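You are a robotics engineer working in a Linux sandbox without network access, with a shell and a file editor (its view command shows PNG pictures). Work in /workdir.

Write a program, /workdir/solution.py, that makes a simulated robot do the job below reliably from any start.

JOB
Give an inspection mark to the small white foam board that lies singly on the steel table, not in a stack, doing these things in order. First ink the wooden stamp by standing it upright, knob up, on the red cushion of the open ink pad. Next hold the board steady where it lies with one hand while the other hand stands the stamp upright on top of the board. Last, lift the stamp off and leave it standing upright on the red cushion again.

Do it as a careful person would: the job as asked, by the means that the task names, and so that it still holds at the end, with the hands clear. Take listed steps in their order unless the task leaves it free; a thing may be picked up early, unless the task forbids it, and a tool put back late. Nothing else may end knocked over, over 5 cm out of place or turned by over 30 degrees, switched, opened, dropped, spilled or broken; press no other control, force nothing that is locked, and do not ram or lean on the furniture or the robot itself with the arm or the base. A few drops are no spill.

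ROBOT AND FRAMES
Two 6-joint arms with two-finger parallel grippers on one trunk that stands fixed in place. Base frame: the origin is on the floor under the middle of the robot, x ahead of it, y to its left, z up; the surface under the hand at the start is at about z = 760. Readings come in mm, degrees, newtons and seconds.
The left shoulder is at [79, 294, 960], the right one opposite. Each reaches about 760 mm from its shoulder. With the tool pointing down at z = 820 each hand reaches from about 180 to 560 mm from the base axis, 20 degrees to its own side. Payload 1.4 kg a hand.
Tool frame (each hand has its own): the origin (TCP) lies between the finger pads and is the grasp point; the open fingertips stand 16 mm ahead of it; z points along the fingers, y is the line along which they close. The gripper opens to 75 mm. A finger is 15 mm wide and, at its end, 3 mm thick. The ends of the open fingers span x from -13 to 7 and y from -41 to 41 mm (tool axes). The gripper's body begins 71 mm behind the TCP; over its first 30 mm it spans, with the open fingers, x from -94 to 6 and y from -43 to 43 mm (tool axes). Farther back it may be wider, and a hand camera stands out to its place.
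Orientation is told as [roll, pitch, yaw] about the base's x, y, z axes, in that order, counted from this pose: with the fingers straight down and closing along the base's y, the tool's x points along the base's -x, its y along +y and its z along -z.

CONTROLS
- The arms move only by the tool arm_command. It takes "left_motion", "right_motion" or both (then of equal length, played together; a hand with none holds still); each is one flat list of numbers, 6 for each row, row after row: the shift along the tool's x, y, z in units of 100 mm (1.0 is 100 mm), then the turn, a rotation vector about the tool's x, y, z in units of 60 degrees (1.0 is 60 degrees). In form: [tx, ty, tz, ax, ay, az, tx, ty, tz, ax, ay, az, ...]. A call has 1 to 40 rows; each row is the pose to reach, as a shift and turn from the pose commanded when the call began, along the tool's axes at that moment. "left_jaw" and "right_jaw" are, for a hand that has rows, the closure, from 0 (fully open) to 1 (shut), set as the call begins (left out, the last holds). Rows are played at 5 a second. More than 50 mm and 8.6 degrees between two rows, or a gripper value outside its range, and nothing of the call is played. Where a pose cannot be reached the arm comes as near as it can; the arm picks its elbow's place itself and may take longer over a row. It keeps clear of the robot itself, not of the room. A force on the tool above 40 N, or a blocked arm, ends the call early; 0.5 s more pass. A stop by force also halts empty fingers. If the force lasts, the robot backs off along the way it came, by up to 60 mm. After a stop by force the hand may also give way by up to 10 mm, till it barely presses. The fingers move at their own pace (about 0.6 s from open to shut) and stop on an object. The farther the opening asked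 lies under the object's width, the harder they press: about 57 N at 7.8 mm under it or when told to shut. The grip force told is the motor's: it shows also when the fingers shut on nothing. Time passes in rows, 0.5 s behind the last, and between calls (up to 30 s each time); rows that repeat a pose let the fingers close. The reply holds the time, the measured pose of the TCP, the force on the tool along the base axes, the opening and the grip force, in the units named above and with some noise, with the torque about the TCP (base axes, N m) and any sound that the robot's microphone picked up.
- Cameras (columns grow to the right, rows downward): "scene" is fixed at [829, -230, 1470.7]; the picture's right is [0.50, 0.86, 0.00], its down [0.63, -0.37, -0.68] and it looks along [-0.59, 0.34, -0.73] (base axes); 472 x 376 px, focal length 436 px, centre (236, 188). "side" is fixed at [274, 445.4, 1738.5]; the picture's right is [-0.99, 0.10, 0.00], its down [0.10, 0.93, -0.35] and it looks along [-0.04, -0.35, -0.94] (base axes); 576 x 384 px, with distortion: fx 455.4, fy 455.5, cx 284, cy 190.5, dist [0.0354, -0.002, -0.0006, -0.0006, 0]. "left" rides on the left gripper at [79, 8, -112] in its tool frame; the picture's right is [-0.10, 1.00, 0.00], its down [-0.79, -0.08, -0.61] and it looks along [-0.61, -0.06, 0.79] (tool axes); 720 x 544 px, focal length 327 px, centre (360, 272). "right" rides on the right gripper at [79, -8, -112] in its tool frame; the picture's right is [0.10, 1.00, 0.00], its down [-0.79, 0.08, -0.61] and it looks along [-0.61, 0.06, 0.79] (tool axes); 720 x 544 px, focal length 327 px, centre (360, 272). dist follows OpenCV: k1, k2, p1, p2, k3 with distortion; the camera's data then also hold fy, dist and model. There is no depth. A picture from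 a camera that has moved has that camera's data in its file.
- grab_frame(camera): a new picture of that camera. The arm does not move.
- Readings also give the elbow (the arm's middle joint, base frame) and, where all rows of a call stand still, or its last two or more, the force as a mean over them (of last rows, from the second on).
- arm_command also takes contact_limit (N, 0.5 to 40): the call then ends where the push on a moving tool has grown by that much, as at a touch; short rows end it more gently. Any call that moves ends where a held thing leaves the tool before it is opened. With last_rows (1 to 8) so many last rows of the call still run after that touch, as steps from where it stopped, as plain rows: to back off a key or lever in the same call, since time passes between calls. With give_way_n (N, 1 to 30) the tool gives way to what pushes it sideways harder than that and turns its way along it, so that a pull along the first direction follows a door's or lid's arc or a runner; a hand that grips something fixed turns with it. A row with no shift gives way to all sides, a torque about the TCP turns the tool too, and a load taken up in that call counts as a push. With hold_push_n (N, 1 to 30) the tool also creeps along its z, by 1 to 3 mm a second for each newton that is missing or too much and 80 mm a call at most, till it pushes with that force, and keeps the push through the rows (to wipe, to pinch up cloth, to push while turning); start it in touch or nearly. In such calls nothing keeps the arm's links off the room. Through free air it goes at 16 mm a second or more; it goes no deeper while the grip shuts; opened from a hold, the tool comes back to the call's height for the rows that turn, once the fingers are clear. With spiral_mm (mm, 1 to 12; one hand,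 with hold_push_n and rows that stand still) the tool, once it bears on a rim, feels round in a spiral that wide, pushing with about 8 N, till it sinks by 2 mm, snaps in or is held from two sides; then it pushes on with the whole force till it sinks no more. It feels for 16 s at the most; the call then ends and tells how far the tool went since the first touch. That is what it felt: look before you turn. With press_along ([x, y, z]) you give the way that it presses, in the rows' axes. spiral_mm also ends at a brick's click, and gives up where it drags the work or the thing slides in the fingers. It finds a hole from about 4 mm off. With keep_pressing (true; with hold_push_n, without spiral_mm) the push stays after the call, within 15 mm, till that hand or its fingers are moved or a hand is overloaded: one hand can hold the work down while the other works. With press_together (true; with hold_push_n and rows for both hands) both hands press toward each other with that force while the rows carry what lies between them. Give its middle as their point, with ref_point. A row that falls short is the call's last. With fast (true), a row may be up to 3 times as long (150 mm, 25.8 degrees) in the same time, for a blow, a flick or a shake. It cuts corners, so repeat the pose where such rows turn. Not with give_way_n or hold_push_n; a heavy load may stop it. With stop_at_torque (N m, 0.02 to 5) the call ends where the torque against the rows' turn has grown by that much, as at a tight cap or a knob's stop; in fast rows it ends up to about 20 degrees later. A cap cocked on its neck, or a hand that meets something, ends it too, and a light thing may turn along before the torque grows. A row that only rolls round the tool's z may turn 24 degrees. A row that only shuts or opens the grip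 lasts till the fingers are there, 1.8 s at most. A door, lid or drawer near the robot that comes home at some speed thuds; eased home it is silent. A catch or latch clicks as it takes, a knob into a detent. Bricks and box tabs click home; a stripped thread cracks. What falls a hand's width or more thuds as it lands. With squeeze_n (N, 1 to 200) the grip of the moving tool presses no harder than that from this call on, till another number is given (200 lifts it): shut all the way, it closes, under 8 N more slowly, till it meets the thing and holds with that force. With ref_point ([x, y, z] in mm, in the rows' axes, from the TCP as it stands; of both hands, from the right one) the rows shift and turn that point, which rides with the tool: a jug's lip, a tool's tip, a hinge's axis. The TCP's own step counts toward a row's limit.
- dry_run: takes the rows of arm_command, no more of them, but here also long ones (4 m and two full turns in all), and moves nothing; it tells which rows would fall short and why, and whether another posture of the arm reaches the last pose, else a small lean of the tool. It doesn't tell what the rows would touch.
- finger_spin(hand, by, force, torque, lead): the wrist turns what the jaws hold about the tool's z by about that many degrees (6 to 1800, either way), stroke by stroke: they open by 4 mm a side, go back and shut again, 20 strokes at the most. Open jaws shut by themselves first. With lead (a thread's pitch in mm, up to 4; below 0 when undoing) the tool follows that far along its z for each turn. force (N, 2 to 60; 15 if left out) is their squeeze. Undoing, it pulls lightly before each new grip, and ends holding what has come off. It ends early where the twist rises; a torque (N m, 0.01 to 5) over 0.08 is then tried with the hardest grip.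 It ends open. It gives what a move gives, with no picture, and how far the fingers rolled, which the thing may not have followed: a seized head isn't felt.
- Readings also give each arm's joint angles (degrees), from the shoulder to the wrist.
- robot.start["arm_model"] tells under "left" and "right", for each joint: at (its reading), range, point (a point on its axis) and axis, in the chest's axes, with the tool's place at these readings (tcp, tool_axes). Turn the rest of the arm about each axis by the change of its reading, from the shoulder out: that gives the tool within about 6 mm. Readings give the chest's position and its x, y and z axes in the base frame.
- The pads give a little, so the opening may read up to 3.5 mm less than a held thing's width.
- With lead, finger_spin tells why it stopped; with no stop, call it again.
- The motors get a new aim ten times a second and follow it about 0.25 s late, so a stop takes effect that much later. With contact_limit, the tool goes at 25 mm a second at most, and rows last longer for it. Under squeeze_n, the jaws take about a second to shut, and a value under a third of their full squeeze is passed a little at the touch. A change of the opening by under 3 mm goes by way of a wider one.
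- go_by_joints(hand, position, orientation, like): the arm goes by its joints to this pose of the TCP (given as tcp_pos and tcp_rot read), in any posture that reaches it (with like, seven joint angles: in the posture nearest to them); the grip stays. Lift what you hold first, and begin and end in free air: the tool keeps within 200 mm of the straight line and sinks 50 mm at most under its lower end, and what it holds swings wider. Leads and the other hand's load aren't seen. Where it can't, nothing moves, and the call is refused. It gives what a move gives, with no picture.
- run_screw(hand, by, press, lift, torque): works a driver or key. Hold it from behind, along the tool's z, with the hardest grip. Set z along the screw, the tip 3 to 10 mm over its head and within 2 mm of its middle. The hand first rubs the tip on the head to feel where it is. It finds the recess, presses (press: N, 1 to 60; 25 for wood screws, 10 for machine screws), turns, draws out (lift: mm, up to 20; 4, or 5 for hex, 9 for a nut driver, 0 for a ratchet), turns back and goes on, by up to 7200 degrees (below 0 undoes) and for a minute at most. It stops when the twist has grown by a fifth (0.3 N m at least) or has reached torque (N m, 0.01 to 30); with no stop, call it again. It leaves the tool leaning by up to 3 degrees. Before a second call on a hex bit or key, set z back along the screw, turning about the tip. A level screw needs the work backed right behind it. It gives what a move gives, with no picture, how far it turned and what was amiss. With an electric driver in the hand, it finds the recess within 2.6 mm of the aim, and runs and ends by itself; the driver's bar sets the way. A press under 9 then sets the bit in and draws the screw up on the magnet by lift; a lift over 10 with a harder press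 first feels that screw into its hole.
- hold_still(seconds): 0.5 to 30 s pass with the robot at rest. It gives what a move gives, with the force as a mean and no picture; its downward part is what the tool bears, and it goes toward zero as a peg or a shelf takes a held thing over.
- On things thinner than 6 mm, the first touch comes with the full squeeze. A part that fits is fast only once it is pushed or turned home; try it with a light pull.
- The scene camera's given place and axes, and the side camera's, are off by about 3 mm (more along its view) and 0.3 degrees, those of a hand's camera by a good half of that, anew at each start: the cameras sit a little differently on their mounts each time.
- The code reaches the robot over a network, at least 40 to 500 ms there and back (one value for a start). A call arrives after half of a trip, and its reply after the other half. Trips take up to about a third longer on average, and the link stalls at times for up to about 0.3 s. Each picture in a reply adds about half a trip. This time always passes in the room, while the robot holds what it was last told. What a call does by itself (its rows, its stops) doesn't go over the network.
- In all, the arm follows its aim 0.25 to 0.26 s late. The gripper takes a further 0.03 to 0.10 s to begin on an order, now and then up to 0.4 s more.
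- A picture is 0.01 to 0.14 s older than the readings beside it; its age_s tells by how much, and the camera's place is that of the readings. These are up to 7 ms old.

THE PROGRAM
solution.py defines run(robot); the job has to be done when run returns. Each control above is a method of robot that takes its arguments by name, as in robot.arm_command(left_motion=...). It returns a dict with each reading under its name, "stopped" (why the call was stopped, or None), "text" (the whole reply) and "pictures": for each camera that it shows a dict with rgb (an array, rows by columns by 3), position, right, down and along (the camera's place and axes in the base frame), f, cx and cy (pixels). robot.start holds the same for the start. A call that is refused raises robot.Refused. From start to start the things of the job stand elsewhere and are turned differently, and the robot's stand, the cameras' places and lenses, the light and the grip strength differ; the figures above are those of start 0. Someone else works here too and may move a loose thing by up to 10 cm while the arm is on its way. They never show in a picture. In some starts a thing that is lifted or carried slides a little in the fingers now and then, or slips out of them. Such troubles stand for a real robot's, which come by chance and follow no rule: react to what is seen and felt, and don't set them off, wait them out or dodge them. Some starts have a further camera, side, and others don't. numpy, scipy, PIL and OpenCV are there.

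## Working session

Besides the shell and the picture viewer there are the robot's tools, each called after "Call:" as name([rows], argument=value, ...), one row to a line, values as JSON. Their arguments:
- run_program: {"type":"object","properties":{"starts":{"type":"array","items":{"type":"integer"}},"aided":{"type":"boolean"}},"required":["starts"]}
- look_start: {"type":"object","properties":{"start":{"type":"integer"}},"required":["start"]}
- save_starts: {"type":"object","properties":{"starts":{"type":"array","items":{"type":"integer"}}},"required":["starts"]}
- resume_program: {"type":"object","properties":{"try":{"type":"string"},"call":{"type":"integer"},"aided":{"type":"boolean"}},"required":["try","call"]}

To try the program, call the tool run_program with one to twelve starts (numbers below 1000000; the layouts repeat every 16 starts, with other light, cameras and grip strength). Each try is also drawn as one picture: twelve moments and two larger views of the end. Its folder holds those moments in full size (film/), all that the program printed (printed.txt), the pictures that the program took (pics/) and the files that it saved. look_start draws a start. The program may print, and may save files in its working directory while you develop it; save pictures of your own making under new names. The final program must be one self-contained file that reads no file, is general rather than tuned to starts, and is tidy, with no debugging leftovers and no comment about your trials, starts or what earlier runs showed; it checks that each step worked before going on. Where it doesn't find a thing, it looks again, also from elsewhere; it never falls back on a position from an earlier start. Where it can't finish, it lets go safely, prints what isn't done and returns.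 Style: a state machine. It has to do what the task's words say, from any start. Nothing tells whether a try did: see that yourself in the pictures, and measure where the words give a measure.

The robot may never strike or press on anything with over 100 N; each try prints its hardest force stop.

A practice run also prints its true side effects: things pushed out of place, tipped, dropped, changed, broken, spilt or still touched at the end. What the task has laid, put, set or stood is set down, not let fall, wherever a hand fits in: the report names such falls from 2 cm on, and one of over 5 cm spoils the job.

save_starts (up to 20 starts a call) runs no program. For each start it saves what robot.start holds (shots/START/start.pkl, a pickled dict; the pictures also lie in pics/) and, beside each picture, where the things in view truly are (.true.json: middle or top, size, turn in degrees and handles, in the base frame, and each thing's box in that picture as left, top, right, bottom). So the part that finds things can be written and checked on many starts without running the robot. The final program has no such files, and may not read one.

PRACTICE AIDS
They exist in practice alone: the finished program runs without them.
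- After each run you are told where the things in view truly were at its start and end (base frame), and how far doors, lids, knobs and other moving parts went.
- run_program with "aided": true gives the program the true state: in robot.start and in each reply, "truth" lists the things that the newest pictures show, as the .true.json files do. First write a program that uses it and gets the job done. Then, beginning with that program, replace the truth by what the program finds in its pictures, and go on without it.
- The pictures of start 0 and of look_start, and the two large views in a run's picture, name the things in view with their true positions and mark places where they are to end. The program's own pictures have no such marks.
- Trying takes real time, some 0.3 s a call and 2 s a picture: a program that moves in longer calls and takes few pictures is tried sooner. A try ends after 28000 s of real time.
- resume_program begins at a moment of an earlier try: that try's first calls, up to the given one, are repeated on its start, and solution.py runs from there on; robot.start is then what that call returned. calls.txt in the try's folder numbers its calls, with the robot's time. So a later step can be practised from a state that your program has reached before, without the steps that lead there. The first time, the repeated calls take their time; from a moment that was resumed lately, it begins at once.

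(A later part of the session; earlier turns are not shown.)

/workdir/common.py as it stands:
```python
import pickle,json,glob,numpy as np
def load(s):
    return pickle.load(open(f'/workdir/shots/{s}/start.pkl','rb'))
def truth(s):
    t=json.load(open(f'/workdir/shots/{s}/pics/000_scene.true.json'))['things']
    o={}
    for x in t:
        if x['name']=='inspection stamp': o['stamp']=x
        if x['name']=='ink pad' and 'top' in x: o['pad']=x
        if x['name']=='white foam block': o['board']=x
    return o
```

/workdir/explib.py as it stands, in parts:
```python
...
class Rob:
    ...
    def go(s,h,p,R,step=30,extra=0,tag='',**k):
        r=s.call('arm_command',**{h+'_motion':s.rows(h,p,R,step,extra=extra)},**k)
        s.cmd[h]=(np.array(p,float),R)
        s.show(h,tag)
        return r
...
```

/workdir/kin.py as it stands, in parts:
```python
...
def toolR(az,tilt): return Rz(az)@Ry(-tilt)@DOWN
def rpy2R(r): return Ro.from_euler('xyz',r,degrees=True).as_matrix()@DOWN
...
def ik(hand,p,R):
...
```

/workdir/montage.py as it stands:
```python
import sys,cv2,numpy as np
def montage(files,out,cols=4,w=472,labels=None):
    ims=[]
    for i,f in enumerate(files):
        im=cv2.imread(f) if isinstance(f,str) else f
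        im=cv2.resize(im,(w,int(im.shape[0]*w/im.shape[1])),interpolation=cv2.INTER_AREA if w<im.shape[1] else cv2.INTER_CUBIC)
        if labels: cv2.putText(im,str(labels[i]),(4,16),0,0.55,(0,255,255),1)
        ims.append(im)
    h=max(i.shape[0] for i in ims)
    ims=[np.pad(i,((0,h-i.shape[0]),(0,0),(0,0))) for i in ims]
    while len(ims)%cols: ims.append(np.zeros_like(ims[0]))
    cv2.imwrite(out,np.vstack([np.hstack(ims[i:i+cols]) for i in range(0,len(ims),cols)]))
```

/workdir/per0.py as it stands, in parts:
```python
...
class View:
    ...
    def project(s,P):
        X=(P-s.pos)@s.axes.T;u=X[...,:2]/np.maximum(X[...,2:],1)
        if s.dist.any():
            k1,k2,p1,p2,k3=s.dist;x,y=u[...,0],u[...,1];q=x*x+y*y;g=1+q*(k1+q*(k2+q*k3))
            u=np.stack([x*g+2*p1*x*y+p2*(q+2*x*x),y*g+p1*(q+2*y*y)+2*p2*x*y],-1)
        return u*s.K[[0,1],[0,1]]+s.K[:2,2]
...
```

View /workdir/view/a.png

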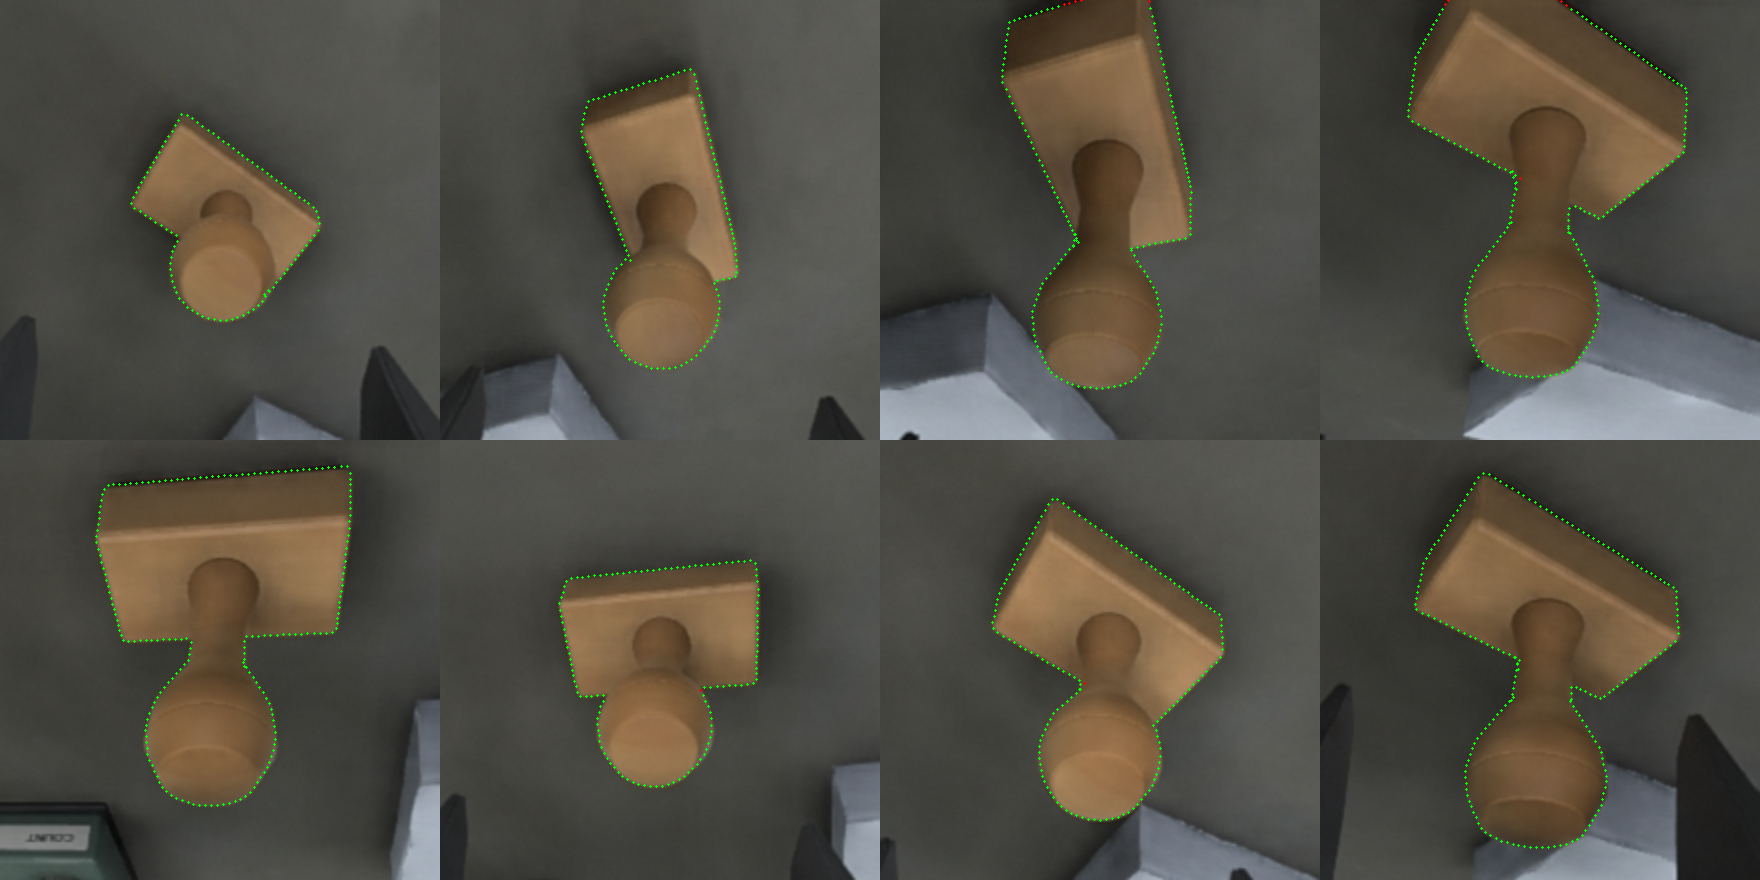

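```bash
cd /workdir; cat > an4.py <<'E'
from per0 import *
from common import *
from montage import montage
import itertools,sys
def bx(x0,x1,y0,y1,z0,z1): return np.array(list(itertools.product((x0,x1),(y0,y1),(z0,z1))),float)
E=[(i,j) for i in range(8) for j in range(i) if bin(i^j).count('1')==1]
ims=[]
def draw(im,v,P,o,k,col):
    uv=((v.project(P)-o+.5)*k).astype(int)
    for i,j in E: cv2.line(im,tuple(uv[i]),tuple(uv[j]),col,1)
for s,c,h in [(2,'scene','right'),(5,'scene','right'),(13,'scene','left'),(8,'scene','right'),(8,'side','right'),(9,'side','right'),(27,'scene','left'),(20,'scene','right')]:
    d=load(s);v=View(d['pictures'][c]);p=np.array(d[h+'_tcp_pos']);R=rpy2R(d[h+'_tcp_rot'])
    cc=v.project(p+R@[-20,0,-100]);r=int(190*v.K[0,0]/np.linalg.norm(p+[0,0,100]-v.pos));o=cc.astype(int)-r
    im=np.pad(v.rgb,((300,300),(300,300),(0,0)))[o[1]+300:o[1]+300+2*r,o[0]+300:o[0]+300+2*r,::-1];k=480/(2*r)
    im=cv2.resize((255*(im/255.)**.55).astype(np.uint8),(480,480),interpolation=cv2.INTER_CUBIC)
    for B,col in [(bx(-94,6,-43,43,-101,-71),(0,255,0)),(bx(-13,7,-41,41,15,16),(0,255,255)),(bx(65,95,-15,15,-130,-100),(0,0,255)),(bx(-74,-14,-30,30,-200,-101),(255,100,0))]:
        draw(im,v,B@R.T+p,o,k,col)
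    ims.append(im)
montage(ims,'view/a.png',cols=4,w=480)
ims=[]
for s,c in [(3,'scene'),(4,'scene'),(34,'scene'),(10,'side')]:
    v=View(load(s)['pictures'][c]);im=cv2.resize((255*(v.rgb[...,::-1]/255.)**.6).astype(np.uint8),None,fx=1.5,fy=1.5)
    draw(im,v,bx(-60,160,-400,400,830,880),0,1.5,(0,255,0));ims.append(im)
montage(ims,'view/b.png',cols=2,w=708)
E
python3 an4.py
```

```text
(no output)
```

View /workdir/view/a.png

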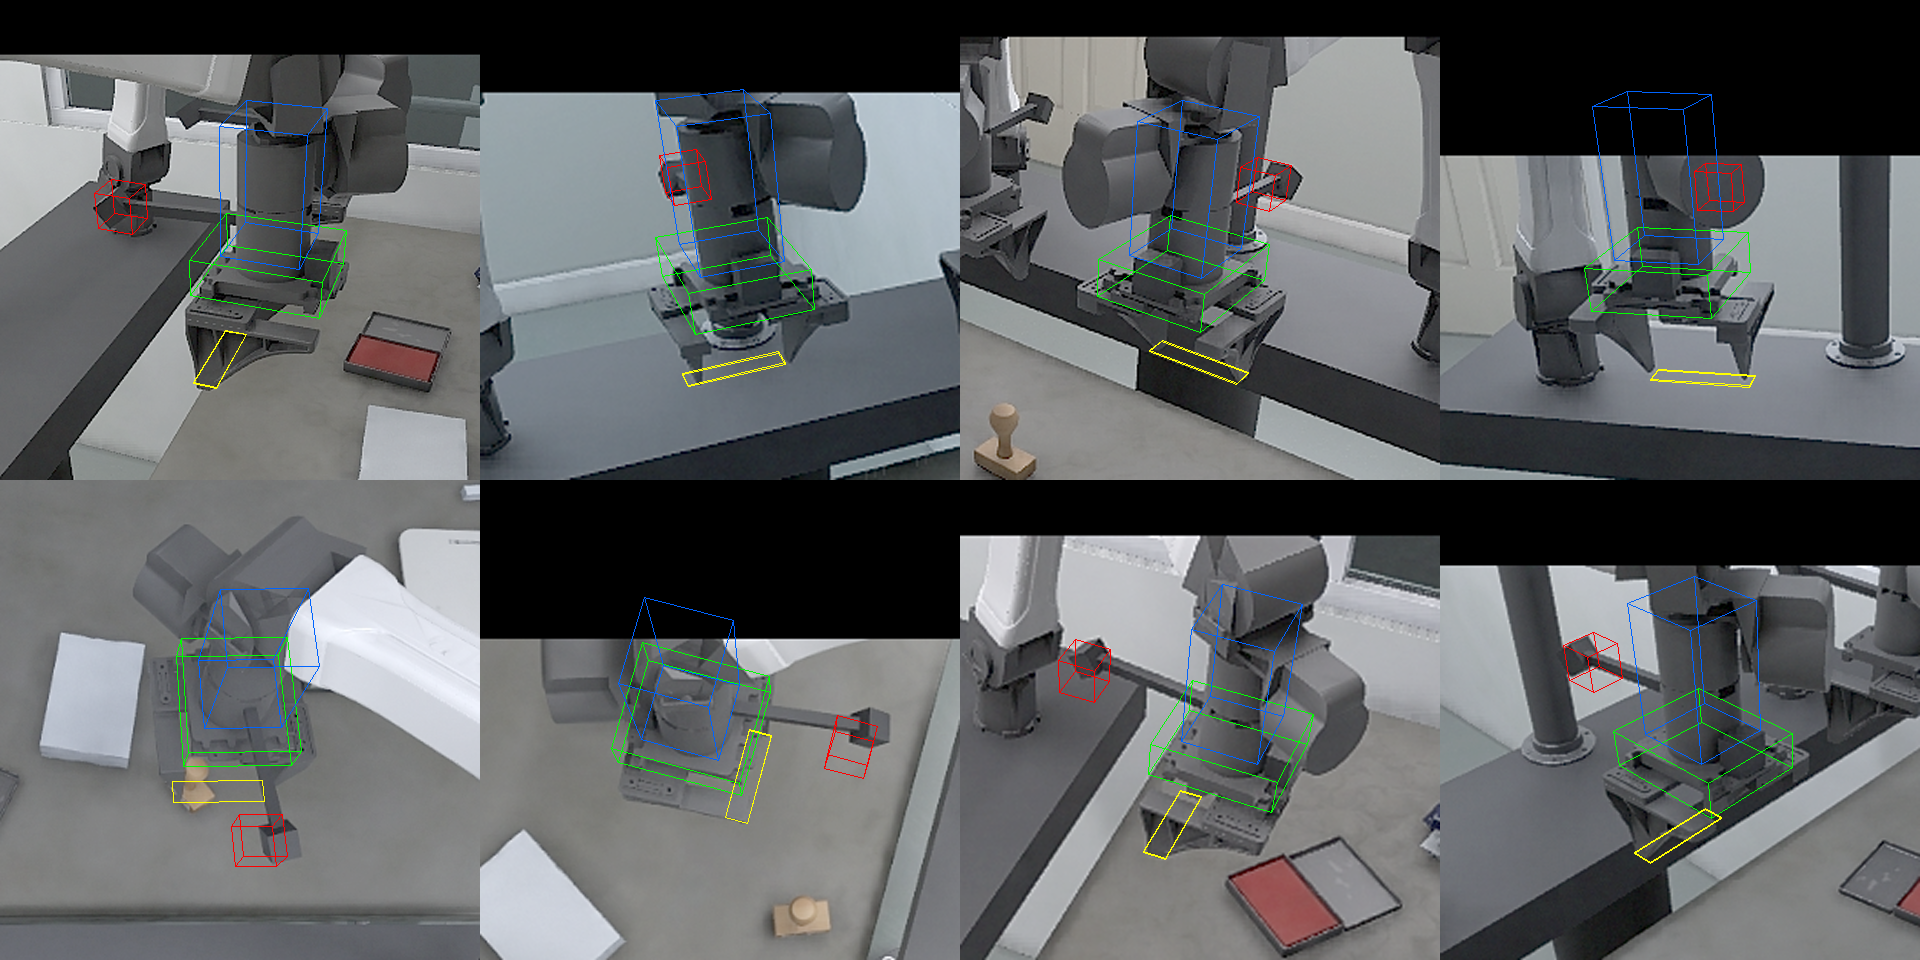

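View /workdir/view/b.png

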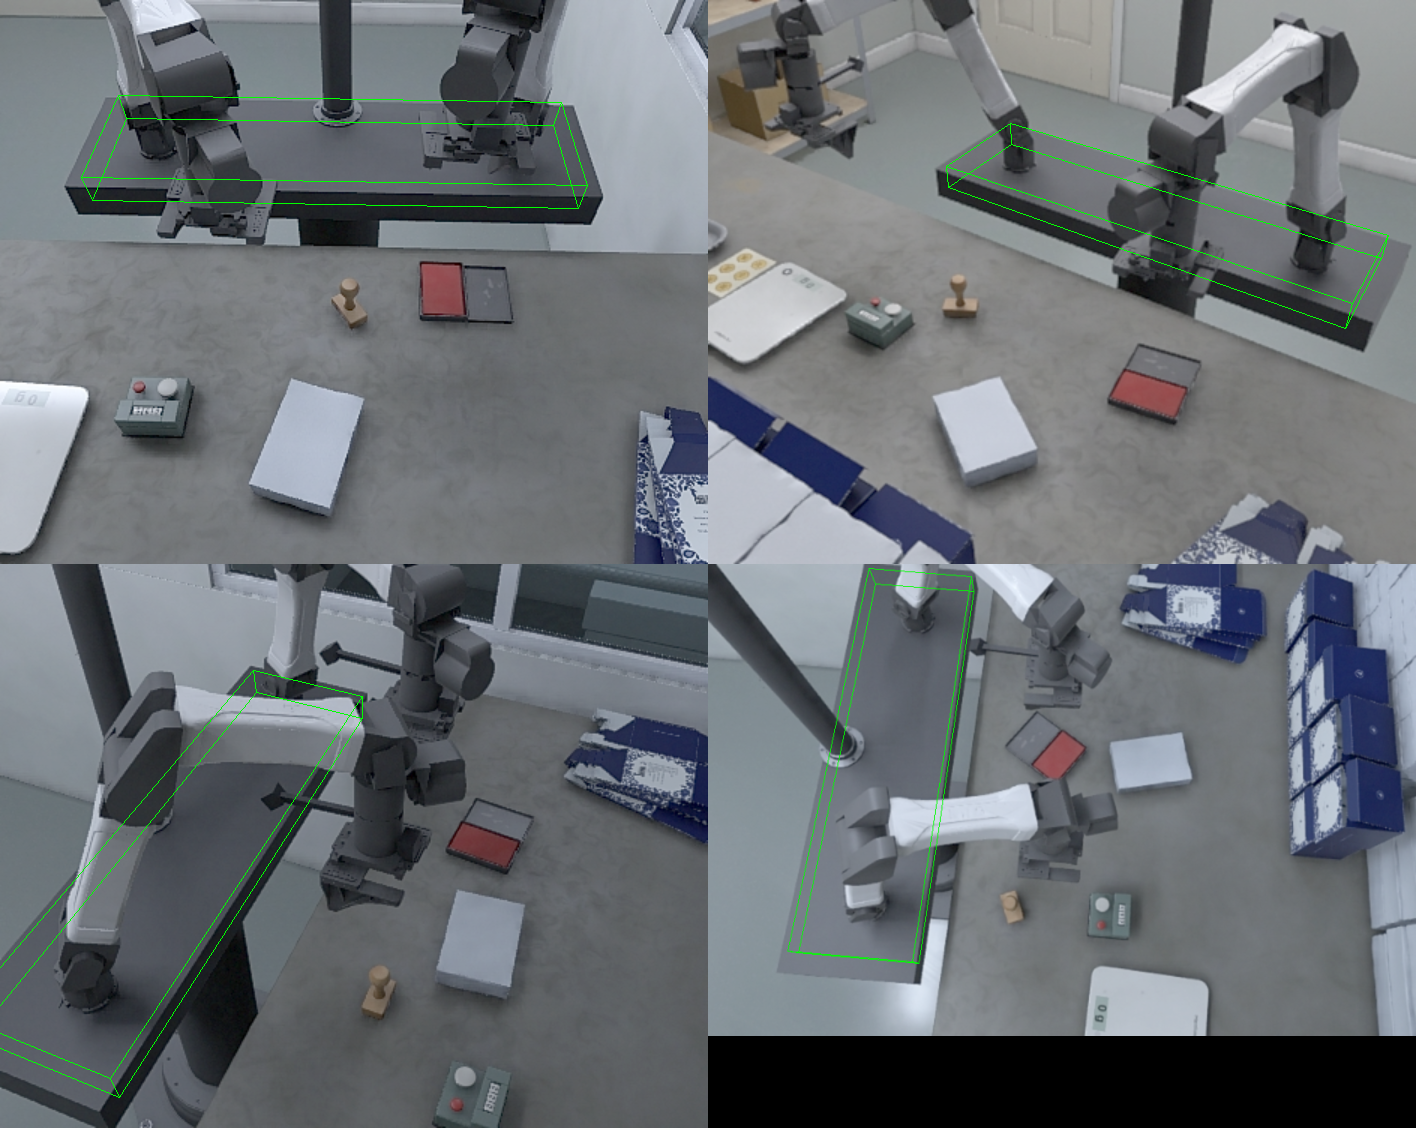

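```bash
cd /workdir; cat > an5.py <<'E'
from per0 import *
from common import *
from scipy.optimize import least_squares
V={k:View(load(s)['pictures'][c]) for k,(s,c) in enumerate([(3,'scene'),(4,'scene'),(34,'scene'),(10,'side')])}
O=[(0,0),(708,0),(0,564),(708,564)]
def tri(L):
    r=least_squares(lambda p:np.concatenate([V[k].project(p)-((np.array(u)-O[k]+.5)/1.5-.5) for k,u in L]),[170,0,880.]);return r.x.round(),np.abs(r.fun).max().round(1)
print(tri([(0,(66,186)),(1,(936,171)),(2,(101,1112)),(3,(921,983))]))
print(tri([(0,(602,193)),(1,(1371,321))]))
print(tri([(0,(77,212)),(1,(939,194))]))
E
python3 an5.py
cat > e3.py <<'E'
def run(robot):
    b=Rob(robot);out=open('out.txt','w')
    def dry(**k):
        m={}
        for h,(p,R) in k.items():
            p0,R0=b.cmd[h];m[h+'_motion']=[float(x) for x in np.r_[R0.T@(np.array(p,float)-p0)/100,Ro.from_matrix(R0.T@R).as_rotvec(degrees=True)/60]]
        return robot.dry_run(**m)['text']
    b.go('left',[380,250,950],toolR(0,30));b.go('right',[380,-250,950],toolR(0,30))
    for x in (330,310,290,270,250):
        print('beam',x,dry(left=([x,100,826],toolR(0,30))),file=out)
    for x in (270,250,230):
        print('beam t0',x,dry(left=([x,100,826],toolR(0,0))),file=out)
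    for y in (100,80,70,60,50,40,30):
        print('both',y,dry(left=([450,y,860],toolR(-30,30)),right=([450,-y,810],toolR(30,30))),file=out)
    for y in (60,50,40,30,20):
        print('both60',y,dry(left=([450,y,860],toolR(-60,40)),right=([450,-y,810],toolR(60,40))),file=out)
    for x in (520,540,560,580):
        print('far',x,dry(left=([x+60,300,826],toolR(0,20))),file=out)
    out.close()
E
cat kin.py explib.py e3.py > solution.py
```

```text
(array([ 138., -400.,  851.]), np.float64(43.7))
(array([151., 433., 854.]), np.float64(0.5))
(array([ 148., -440.,  793.]), np.float64(0.9))
```

Call:
run_program(starts=[13])

```text
start 13: the program ran to its end; ended at 5 s after 26 calls; force stops 0; side effects: none; picture: runs/006_start13/film.png
truly, at the start (base frame, mm): inspection stamp middle [395.0, -15.0, 798.0], turned -92.0 degrees; ink pad top [414.0, 201.0, 774.0], turned -96.0 degrees; white foam block middle [550.0, -4.0, 777.0], turned 140.0 degrees; ink pad middle [450.0, 197.0, 768.0], turned -96.0 degrees; count key middle [489.0, -258.0, 797.0], slid to -0.0 (shut 0.0, open 5.0); zero key middle [489.0, -297.0, 797.0], slid to -0.0 (shut 0.0, open 5.0); tally counter middle [505.0, -275.0, 783.0], turned -90.0 degrees; second hooked bottom flap middle [530.0, 406.0, 773.0], turned to 2.5 degrees (shut 90.0, open 0.0); second hooked bottom flap middle [543.0, 408.0, 789.0], turned to 3.7 degrees (shut 90.0, open 0.0); second hooked bottom flap middle [541.0, 410.0, 786.0], turned to 3.5 degrees (shut 90.0, open 0.0); second hooked bottom flap middle [532.0, 408.0, 770.0], turned to 2.2 degrees (shut 90.0, open 0.0); second hooked bottom flap middle [540.0, 412.0, 783.0], turned to 2.7 degrees (shut 90.0, open 0.0); second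 hooked bottom flap middle [539.0, 413.0, 779.0], turned to 2.5 degrees (shut 90.0, open 0.0); second hooked bottom flap middle [559.0, 407.0, 791.0], turned to 2.5 degrees (shut 90.0, open 0.0); second hooked bottom flap middle [534.0, 410.0, 767.0], turned to 2.0 degrees (shut 90.0, open 0.0); second hooked bottom flap middle [538.0, 415.0, 776.0], turned to 2.3 degrees (shut 90.0, open 0.0)
truly, at the end (base frame, mm): inspection stamp middle [395.0, -15.0, 798.0], turned -92.0 degrees; ink pad top [414.0, 201.0, 774.0], turned -96.0 degrees; white foam block middle [550.0, -4.0, 777.0], turned 140.0 degrees; count key middle [489.0, -258.0, 797.0], slid to -0.0 (shut 0.0, open 5.0); zero key middle [489.0, -297.0, 797.0], slid to -0.0 (shut 0.0, open 5.0); ink pad middle [450.0, 197.0, 768.0], turned -96.0 degrees; tally counter middle [505.0, -275.0, 783.0], turned -90.0 degrees; second hooked bottom flap middle [543.0, 408.0, 789.0], turned to 3.7 degrees (shut 90.0, open 0.0); second hooked bottom flap middle [530.0, 406.0, 773.0], turned to 2.5 degrees (shut 90.0, open 0.0); second hooked bottom flap middle [541.0, 410.0, 786.0], turned to 3.5 degrees (shut 90.0, open 0.0); second hooked bottom flap middle [540.0, 412.0, 783.0], turned to 2.7 degrees (shut 90.0, open 0.0); second hooked bottom flap middle [539.0, 413.0, 779.0], turned to 2.5 degrees (shut 90.0, open 0.0); second hooked bottom flap middle [559.0, 407.0, 791.0], turned to 2.5 degrees (shut 90.0, open 0.0); second hooked bottom flap middle [538.0, 415.0, 776.0], turned to 2.3 degrees (shut 90.0, open 0.0); bottom tongue flap middle [539.0, 430.0, 791.0], turned to -3.5 degrees (shut 90.0, open 0.0); bottom tongue flap middle [537.0, 431.0, 788.0], turned to -3.8 degrees (shut 90.0, open 0.0)
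truly, parts that move: count key slides from 0 (shut) to 5 (open) mm: -0 at the start, -0 to -0 on the way, -0 at the end; zero key slides from 0 (shut) to 5 (open) mm: -0 at the start, -0 to -0 on the way, -0 at the end; second hooked bottom flap turns from 90 (shut) to 0 (open) degrees: 2.5 at the start, 2.5 to 2.5 on the way, 2.5 at the end; second hooked bottom flap turns from 90 (shut) to 0 (open) degrees: 3.7 at the start, 3.7 to 3.7 on the way, 3.7 at the end; second hooked bottom flap turns from 90 (shut) to 0 (open) degrees: 3.5 at the start, 3.5 to 3.5 on the way, 3.5 at the end; second hooked bottom flap turns from 90 (shut) to 0 (open) degrees: 2.2 at the start, 2.2 to 2.2 on the way, 2.2 at the end; second hooked bottom flap turns from 90 (shut) to 0 (open) degrees: 2.7 at the start, 2.7 to 2.7 on the way, 2.7 at the end; second hooked bottom flap turns from 90 (shut) to 0 (open) degrees: 2.5 at the start, 2.5 to 2.5 on the way, 2.5 at the end
1  left t 1.6 cmd [380. 250. 950.] err [ 1.3 -1.5  0.1] rot [0.  0.4 0. ] F [5.1, -1.9, 2.5] w 74.9 0.1 None []
2  right t 3.4 cmd [ 380. -250.  950.] err [-0.3  0.5 -0.4] rot [-0.3  0.4 -0. ] F [5.0, 2.3, 2.2] w 74.7 0.1 None []
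```

```bash
cd /workdir; cat runs/*_start13/out.txt
```

```text
beam 330 every row is in reach
beam 310 every row is in reach
beam 290 every row is in reach
beam 270 every row is in reach
beam 250 every row is in reach
beam t0 270 every row is in reach
beam t0 250 every row is in reach
beam t0 230 every row is in reach
both 100 every row is in reach
both 80 every row is in reach
both 70 every row is in reach
both 60 every row is in reach
both 50 every row is in reach
both 40 every row is in reach
both 30 every row is in reach
both60 60 every row is in reach
both60 50 every row is in reach
both60 40 every row is in reach
both60 30 every row is in reach
both60 20 every row is in reach
far 520 every row is in reach
far 540 every row is in reach
far 560 every row is in reach
far 580 left hand would fall short: row 1 (row 1: the arm can't take that pose from this posture; short by 13.0 mm and 0.0 degrees; no clear posture reaches the last pose from here; it does with the tool turned by [10.0, -11.0, 4.0] degrees about the base axes)
```

```bash
cd /workdir; mkdir -p src; cat > src/a_geometry.py <<'E'
"""Ink the stamp, mark the single foam board while holding it, and leave the stamp on its pad.

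The fixed cameras give a first plan of the table. Each grasp and each set-down is then steered
by the working hand's camera, by fitting the outlines of the things; the same fit tells how far
the hand truly lies from its readings. Poses are 4 x 4 matrices in the base frame, in mm; angles
are in degrees.
"""
import itertools
from collections import namedtuple

import cv2
import numpy as np
from scipy.spatial.distance import cdist
from scipy.spatial.transform import Rotation

HANDS = ("left", "right")
TABLE = 760.0


class Setback(Exception):
    """A step did not work; the hands are to be freed and the table looked at anew."""


# ---------------------------------------------------------------- poses

def shift(x=0.0, y=0.0, z=0.0):
    """Translation; takes arrays too."""
    offset = np.stack(np.broadcast_arrays(x, y, z), -1)
    pose = np.tile(np.eye(4), offset.shape[:-1] + (1, 1))
    pose[..., :3, 3] = offset
    return pose


def turn(axis, degrees):
    """Rotation about "x", "y" or "z"; takes arrays too."""
    angle = np.radians(degrees)
    i, j = {"x": (1, 2), "y": (2, 0), "z": (0, 1)}[axis]
    pose = np.tile(np.eye(4), np.shape(angle) + (1, 1))
    pose[..., i, i] = pose[..., j, j] = np.cos(angle)
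    pose[..., j, i] = np.sin(angle)
    pose[..., i, j] = -np.sin(angle)
    return pose


def nudged(pose, change):
    """The pose shifted by change[:3] and turned on the spot by the rotation vector change[3:]."""
    result = np.array(pose, float)
    result[..., :3, 3] += change[:3]
    result[..., :3, :3] = cv2.Rodrigues(np.radians(change[3:]))[0] @ result[..., :3, :3]
    return result


def difference(start, end):
    """The change that nudges start to end."""
    rotation = Rotation.from_matrix(end[:3, :3] @ start[:3, :3].T)
    return np.r_[end[:3, 3] - start[:3, 3], rotation.as_rotvec(degrees=True)]


def gap(start, end):
    """Distance and angle between two poses."""
    change = difference(start, end)
    return np.linalg.norm(change[:3]), np.linalg.norm(change[3:])


def place(pose, points):
    """Points given in the pose's frame, in the frame that the pose is given in."""
    return points @ np.swapaxes(pose[..., :3, :3], -1, -2) + pose[..., None, :3, 3]


def heading(pose, axis=0):
    return np.degrees(np.arctan2(pose[..., 1, axis], pose[..., 0, axis]))


def lean(pose):
    """Angle of the pose's z from the vertical."""
    return np.degrees(np.arccos(np.clip(pose[..., 2, 2], -1, 1)))


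def wrap(degrees, period=360.0):
    return (degrees + period / 2) % period - period / 2


def corners(xs, ys, zs):
    return np.array(list(itertools.product(xs, ys, zs)), float)


# ---------------------------------------------------------------- the arms

FINGERS_DOWN = turn("y", 180)
ARM_FOOT = {"left": (60.0, 300.0, 960.0), "right": (60.0, -300.0, 960.0)}
SHOULDER_OUT, UPPER_ARM, FOREARM, FOREARM_CRANK, WRIST = 20.0, 264.0, 252.24, 13.76, 74.0
WRIST_TO_TOOL = turn("y", 90) @ turn("z", 180) @ turn("z", 180) @ shift(44.0, 0.0, 166.3)
BEAM = np.array([[-130.0, -440.0, 790.0], [152.0, 440.0, 856.0]])

# The joints, alike for both arms: swing, shoulder, elbow, wrist pitch, wrist yaw, roll.
JOINT_LIMITS = np.array([[-130, -70, 32, -85, -75, -112], [130, 110, 170, 85, 75, 112]], float)
JOINT_EASE = np.array([[-90, -20, 60, -60, -30, -60], [90, 80, 150, 72, 30, 60]], float)
JOINT_STIFFNESS = np.array([80.0, 80.0, 80.0, 20.0, 20.0, 20.0])    # N m per radian
JOINT_DRAG = np.array([0.2, 0.5, 0.5, 0.3, 0.3, 0.25])              # lag that friction leaves


def aim(azimuth, tilt):
    """Tool orientation: fingers down, then tilted to point toward the azimuth."""
    return turn("z", azimuth) @ turn("y", -np.asarray(tilt)) @ FINGERS_DOWN


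def joints_for(hand, tool):
    """Inverse kinematics for any array of poses; NaN where the arm is too short."""
    wrist = (tool @ np.linalg.inv(WRIST_TO_TOOL))
    x, y, z = np.moveaxis(wrist[..., :3, 3] - ARM_FOOT[hand], -1, 0)
    swing = np.degrees(np.arctan2(y, x))
    local = turn("z", -swing) @ wrist
    pitch = np.arctan2(-local[..., 2, 0], local[..., 0, 0])
    yaw = np.degrees(np.arcsin(np.clip(local[..., 1, 0], -1, 1)))
    roll = np.degrees(np.arctan2(-local[..., 1, 2], local[..., 1, 1]))
    out = np.hypot(x, y) - SHOULDER_OUT - WRIST * np.cos(pitch)
    up = z + WRIST * np.sin(pitch)
    span = np.hypot(out, up)
    with np.errstate(invalid="ignore"):
        inner = np.arccos((UPPER_ARM ** 2 + FOREARM ** 2 - span ** 2) / (2 * UPPER_ARM * FOREARM))
        rise = np.arccos((UPPER_ARM ** 2 + span ** 2 - FOREARM ** 2) / (2 * UPPER_ARM * span))
    shoulder = 90 - np.degrees(np.arctan2(up, out) + rise)
    elbow = 180 + FOREARM_CRANK - np.degrees(inner)
    bend = wrap(np.degrees(pitch) - shoulder - elbow + 90)
    return np.stack([swing, shoulder, elbow, bend, yaw, roll], -1)


def links_at(hand, joints):
    """Forward kinematics: frames of the upper arm, the forearm, the wrist and the tool."""
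    swing, shoulder, elbow, bend, yaw, roll = np.moveaxis(joints, -1, 0)
    upper = shift(*ARM_FOOT[hand]) @ turn("z", swing) @ shift(SHOULDER_OUT) @ turn("y", shoulder)
    fore = upper @ shift(z=UPPER_ARM) @ turn("y", elbow - 90 - FOREARM_CRANK)
    wrist = fore @ shift(FOREARM) @ turn("y", bend + FOREARM_CRANK)
    tool = wrist @ shift(WRIST) @ turn("z", yaw) @ turn("x", roll) @ WRIST_TO_TOOL
    return upper, fore, wrist, tool


def tool_at(hand, joints):
    return links_at(hand, joints)[3]


def strain(joints):
    """0 for an easy posture, rising toward the joints' limits, infinite beyond them."""
    over = np.maximum((joints - JOINT_EASE[1]) / (JOINT_LIMITS[1] - JOINT_EASE[1]),
                      (joints - JOINT_EASE[0]) / (JOINT_LIMITS[0] - JOINT_EASE[0]))
    return np.where((over <= 1).all(-1), (over.clip(0) ** 2).sum(-1), np.inf)


def hand_balls(opening):
    """Balls (x, y, z, radius) in the tool frame that enclose the hand and its camera."""
    finger = [(-2, 1, 10, 6), (-3, 2, 0, 10), (-6, 4, -15, 13), (-10, 8, -33, 17),
              (-8, 15, -55, 18), (-42, 15, -58, 17), (-76, 15, -58, 17)]
    balls = [(x, side * (opening / 2 + y), z, r) for x, y, z, r in finger for side in (-1, 1)]
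    balls += [(x, y, -76, 20) for x in (-12, -44, -76) for y in (-28, 0, 28)]
    balls += [(-44, 0, z, 33) for z in (-105, -135, -165, -190)]
    balls += [(0, 0, -116, 12), (25, 0, -118, 12), (52, 0, -120, 12), (87, 0, -122, 22)]
    return np.array(balls, float)


UPPER_BALLS = np.array([(0, 0, z, 48) for z in (70, 135, 200, 264)], float)
FORE_BALLS = np.array([(x, 0, 50 - x / 5, 42) for x in (40, 95, 150, 205)], float)
WRIST_BALLS = np.array([(0, 0, 0, 46), (42, 0, 40, 30), (55, 0, 72, 36), (76, 0, 55, 36),
                        (76, 0, 78, 36)], float)


def arm_balls(hand, joints, opening):
    """Centres (..., n, 3) and radii (n) of balls that enclose the whole arm."""
    groups = (UPPER_BALLS, FORE_BALLS, WRIST_BALLS, hand_balls(opening))
    centres = [place(frame, group[:, :3]) for frame, group in zip(links_at(hand, joints), groups)]
    return np.concatenate(centres, -2), np.concatenate([group[:, 3] for group in groups])


def room_between(these, those):
    """Least distance of each posture in these (centres, radii) from all balls in those."""
    centres, radii = these
    others = those[0].reshape(-1, 3)
    other_radii = np.resize(those[1], len(others))
    nearest = (cdist(centres.reshape(-1, 3), others) - other_radii).min(1)
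    return (nearest.reshape(centres.shape[:-1]) - radii).min(-1)


def room_to_beam(centres, radii):
    outside = np.maximum(BEAM[0] - centres, centres - BEAM[1]).clip(0)
    return (np.linalg.norm(outside, axis=-1) - radii).min(-1)
E
sed -i 's/WRIST_TO_TOOL = turn("y", 90) @ turn("z", 180) @ turn("z", 180) @ shift/WRIST_TO_TOOL = turn("y", 90) @ shift/' src/a_geometry.py
cat > an6.py <<'E'
exec(open('src/a_geometry.py').read())
import per0,kin,pickle
from common import *
from montage import montage
np.set_printoptions(precision=2,suppress=True,linewidth=170)
def rd(d,h):
    T=np.eye(4);T[:3,:3]=kin.rpy2R(d[h+'_tcp_rot']);T[:3,3]=d[h+'_tcp_pos'];return T
T=shift(400,100,830)@aim(-50,30)@turn('z',20);q=joints_for('left',T);print(q,kin.ik('left',T[:3,3],T[:3,:3])[0],gap(T,tool_at('left',q)))
ims=[]
for s,c,h in [(2,'scene','right'),(5,'scene','right'),(13,'scene','left'),(10,'scene','right'),(8,'side','right'),(9,'side','right'),(27,'scene','left'),(34,'scene','right')]:
    d=load(s);v=per0.View(d['pictures'][c]);T=rd(d,h);p=T[:3,3]
    cc=v.project(p+[0,0,130]);r=int(230*v.K[0,0]/np.linalg.norm(p+[0,0,100]-v.pos));o=cc.astype(int)-r
    im=np.pad(v.rgb,((300,300),(300,300),(0,0)))[o[1]+300:o[1]+300+2*r,o[0]+300:o[0]+300+2*r,::-1];k=400/(2*r)
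    im=cv2.resize((255*(im/255.)**.55).astype(np.uint8),(400,400),interpolation=cv2.INTER_CUBIC)
    C,Rr=arm_balls(h,joints_for(h,T),75);m=np.zeros((400,400),np.uint8)
    for cen,ra in zip(C,Rr): cv2.circle(m,tuple(((v.project(cen)-o+.5)*k).astype(int)),int(ra*v.K[0,0]/((cen-v.pos)@v.axes[2])*k),1,-1)
    cv2.drawContours(im,cv2.findContours(m,cv2.RETR_LIST,cv2.CHAIN_APPROX_NONE)[0],-1,(0,255,0),1)
    ims.append(im)
montage(ims,'view/a.png',cols=4,w=400)
# stiffness
A=[];B=[]
for s in (2,8):
    L=pickle.load(open(f'runs/004_start{s}/log.pkl','rb'));cmd=rd(L[0][2],'right')
    for n,k,r in L:
        if 'right_motion' in k:
            row=np.array(k['right_motion'][-6:]);cmd=cmd@nudged(np.eye(4),np.r_[row[:3]*100,row[3:]*60])
            if 'right_mean force' in r:
                q=joints_for('right',rd(r,'right'));J=np.array([difference(tool_at('right',q),tool_at('right',q+.01*e))/.01 for e in np.eye(6)])
                J[:,:3]*=180/np.pi/1000
                A.append(np.radians(q-joints_for('right',cmd)));B.append(J@np.r_[r['right_mean force'],r['right_wrist_torque']])
A=np.array(A);B=np.array(B)
for j in range(6): print(j,np.polyfit(A[:,j],B[:,j],1),np.corrcoef(A[:,j],B[:,j])[0,1])
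v=per0.View(load(0)['pictures']['scene'])
for u in [(383,93),(470,148)]:
    ray=np.r_[(np.array(u)-v.K[:2,2])/v.K[0,0],1]@v.axes;print(v.pos+ray*(760-v.pos[2])/ray[2])
E
python3 an6.py
```

```text
[-30.19  19.12 121.04  11.32  -9.76  37.32] [ 30.19  19.12 121.04  11.32  80.24 -37.32] (np.float64(1.6633378991627446e-13), np.float64(8.982823901602974e-15))
0 [33.18  0.04] 0.537820367751434
1 [70.85 -0.06] 0.991715506766606
2 [45.04 -0.27] 0.8423570143048655
3 [ 7.71 -0.08] 0.6005092343862182
4 [11.89  0.03] 0.7153591942886897
5 [0.16 0.01] 0.004167343287500514
[151.03 643.8  760.  ]
[429.66 664.86 760.  ]
```

View /workdir/view/a.png

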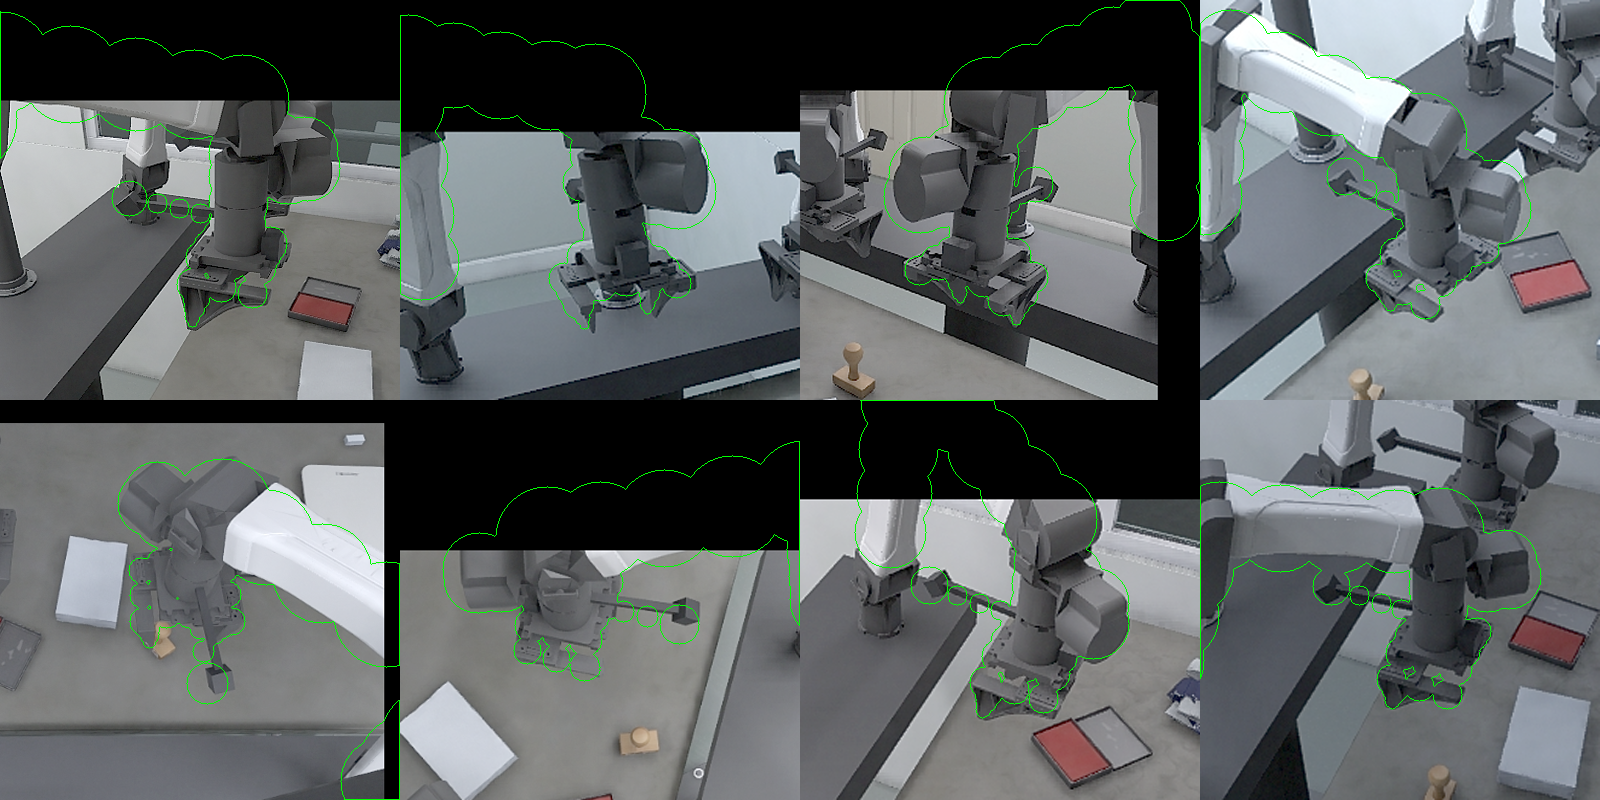

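```bash
cd /workdir; python3 - <<'E'
import re
s=open('src/a_geometry.py').read()
s=s.replace("(x, 0, 50 - x / 5, 42)","(x, 0, 25 - x / 10, 45)").replace("(-8, 15, -55, 18), (-42","(-32, 8, -40, 15), (-8, 15, -55, 18), (-42").replace("80.0, 20.0, 20.0, 20.0","80.0, 10.0, 10.0, 10.0")
open('src/a_geometry.py','w').write(s)
E
cat > an7.py <<'E'
exec(open('src/a_geometry.py').read())
from common import *
import time
np.set_printoptions(precision=1,suppress=True,linewidth=170)
def grid(*a): return np.array(list(itertools.product(*a)),float)
for s in range(16):
    t=truth(s);B=shift(*t['board']['centre'][:2],794)@turn('z',t['board']['yaw']);t0=time.time()
    for rolls in [(0,),(-80,-40,0,40,80)]:
        g=grid((-30,-15,0,15,30),(-8,8),range(-100,20,10),(15,25,35,45))
        T=shift(*place(B,np.c_[g[:,:2],g[:,0]*0+66]).T)@aim(g[:,2],g[:,3])@shift(4,0,8);q=joints_for('left',T);c=strain(q)+((g[:,3]-25)/25)**2+(g[:,0]/50)**2
        ok=np.isfinite(c);g,q,c=g[ok],q[ok],c[ok];C,r=arm_balls('left',q,50)
        pts=[(x,y) for x in (-58,58) for y in(-34,0,34)]+[(x,y) for x in (-25,25) for y in(-36,36)]
        h=grid(range(len(pts)),range(-20,110,10),(10,20,30,40,50,60),rolls)
        P=np.array(pts)[h[:,0].astype(int)]
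        H=shift(*place(B,np.c_[P,P[:,0]*0]).T)@aim(h[:,1],h[:,2])@turn('z',h[:,3])@shift(2,0,-16);hq=joints_for('right',H);hc=strain(hq)+((h[:,2]-25)/40)**2
        ok=np.isfinite(hc);h,hq,hc,P=h[ok],hq[ok],hc[ok],P[ok];HC,hr=arm_balls('right',hq,0)
        low=(HC[...,2]-hr);far=np.linalg.norm(HC-place(B,np.c_[P,P[:,0]*0])[:,None],axis=-1)>55
        ok=np.where(far,low,999).min(1)>818;h,hq,hc,P,HC=h[ok],hq[ok],hc[ok],P[ok],HC[ok]
        best=(np.inf,)
        for i in np.argsort(c)[:150]:
            if c[i]+hc.min()>best[0]: break
            foot=place(B,np.r_[g[i,:2],10][None])
            room=room_between((HC[:,8:],hr[8:]),(np.r_[C[i,8:],foot],np.r_[r[8:],33]));tot=c[i]+hc+(np.clip(35-room,0,None)/12)**2;j=tot.argmin()
            if tot[j]<best[0]: best=(tot[j].round(1),g[i],q[i][2].round(),P[j],h[j,1:],hq[j][2].round(),room[j].round())
        print(s,*best)
E
time python3 an7.py
```

```text
0 0.9 [ 15.  -8. -90.  35.] 74.0 [-58  34] [90. 40.  0.] 104.0 27.0
0 0.1 [  0.  -8. -90.  25.] 54.0 [-58  34] [70. 30. 80.] 105.0 35.0
1 4.2 [-15.  -8. -90.  35.] 53.0 [58 34] [60. 40.  0.] 91.0 12.0
1 0.1 [  0.  -8. -70.  25.] 64.0 [58 34] [50. 40. 80.] 98.0 35.0
2 0.9 [ 15.   8. -70.  35.] 82.0 [-58 -34] [90. 40.  0.] 59.0 26.0
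2 0.1 [  0.  -8. -30.  25.] 65.0 [-58  34] [50. 40. 80.] 112.0 35.0
3 1.0 [-30.   8. -50.  35.] 71.0 [ 58 -34] [70. 40.  0.] 51.0 29.0
3 0.4 [-15.   8. -50.  35.] 64.0 [ 58 -34] [50. 40. 40.] 64.0 39.0
4 1.4 [ 30.   8. -60.  45.] 53.0 [-58 -34] [70. 40.  0.] 54.0 30.0
4 0.5 [  0.   8. -30.  35.] 46.0 [-58 -34] [50. 40. 80.] 70.0 35.0
5 1.1 [  15.    8. -100.   35.] 50.0 [-58 -34] [90. 40.  0.] 100.0 27.0
5 0.1 [  0.   8. -50.  25.] 60.0 [-58 -34] [40. 40. 80.] 128.0 35.0
6 0.7 [-15.   8. -90.  35.] 115.0 [ 58 -34] [80. 40.  0.] 129.0 28.0
6 0.0 [   0.    8. -100.   25.] 100.0 [ 58 -34] [50. 30. 80.] 132.0 33.0
7 0.9 [-15.  -8. -60.  35.] 127.0 [58 34] [100.  40.   0.] 92.0 26.0
7 0.0 [  0.  -8. -50.  25.] 115.0 [58 34] [100.  30.  80.] 74.0 34.0
8 2.5 [ 15.   8. -50.  35.] 103.0 [-58  34] [100.  40.   0.] 63.0 18.0
8 0.0 [  0.  -8. -50.  25.] 87.0 [-58  34] [80. 30. 80.] 64.0 33.0
9 0.7 [ 30.  -8. -70.  35.] 65.0 [-58  34] [80. 40.  0.] 64.0 33.0
9 0.2 [  0.  -8. -40.  35.] 60.0 [-58  34] [60. 30. 80.] 63.0 32.0
10 3.2 [-30.  -8. -50.  35.] 49.0 [58 34] [60. 40.  0.] 85.0 17.0
10 0.3 [  0.  -8. -50.  35.] 64.0 [58 34] [50. 40. 80.] 92.0 36.0
11 0.9 [-15.   8. -70.  35.] 106.0 [ 58 -34] [90. 40.  0.] 93.0 27.0
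11 0.0 [  0.   8. -60.  25.] 91.0 [ 58 -34] [100.  30.  80.] 64.0 35.0
12 0.9 [ 15.  -8. -80.  35.] 82.0 [-58  34] [90. 40.  0.] 95.0 27.0
12 0.0 [  0.  -8. -70.  25.] 64.0 [-58  34] [90. 30. 80.] 79.0 35.0
13 0.7 [ 30.  -8. -80.  35.] 57.0 [-58  34] [70. 40.  0.] 69.0 35.0
13 0.2 [  0.  -8. -50.  35.] 59.0 [-58  34] [60. 30. 80.] 56.0 34.0
14 1.0 [-30.  -8. -70.  45.] 60.0 [58 34] [40. 30.  0.] 86.0 36.0
14 0.6 [-15.  -8. -40.  35.] 43.0 [58 34] [50. 30. 80.] 81.0 38.0
15 0.9 [-15.  -8. -80.  45.] 57.0 [58 34] [70. 40.  0.] 96.0 33.0
15 0.4 [-15.  -8. -40.  35.] 49.0 [58 34] [50. 30. 80.] 95.0 38.0
real	0m30.019s
user	0m28.369s
sys	0m1.828s
```

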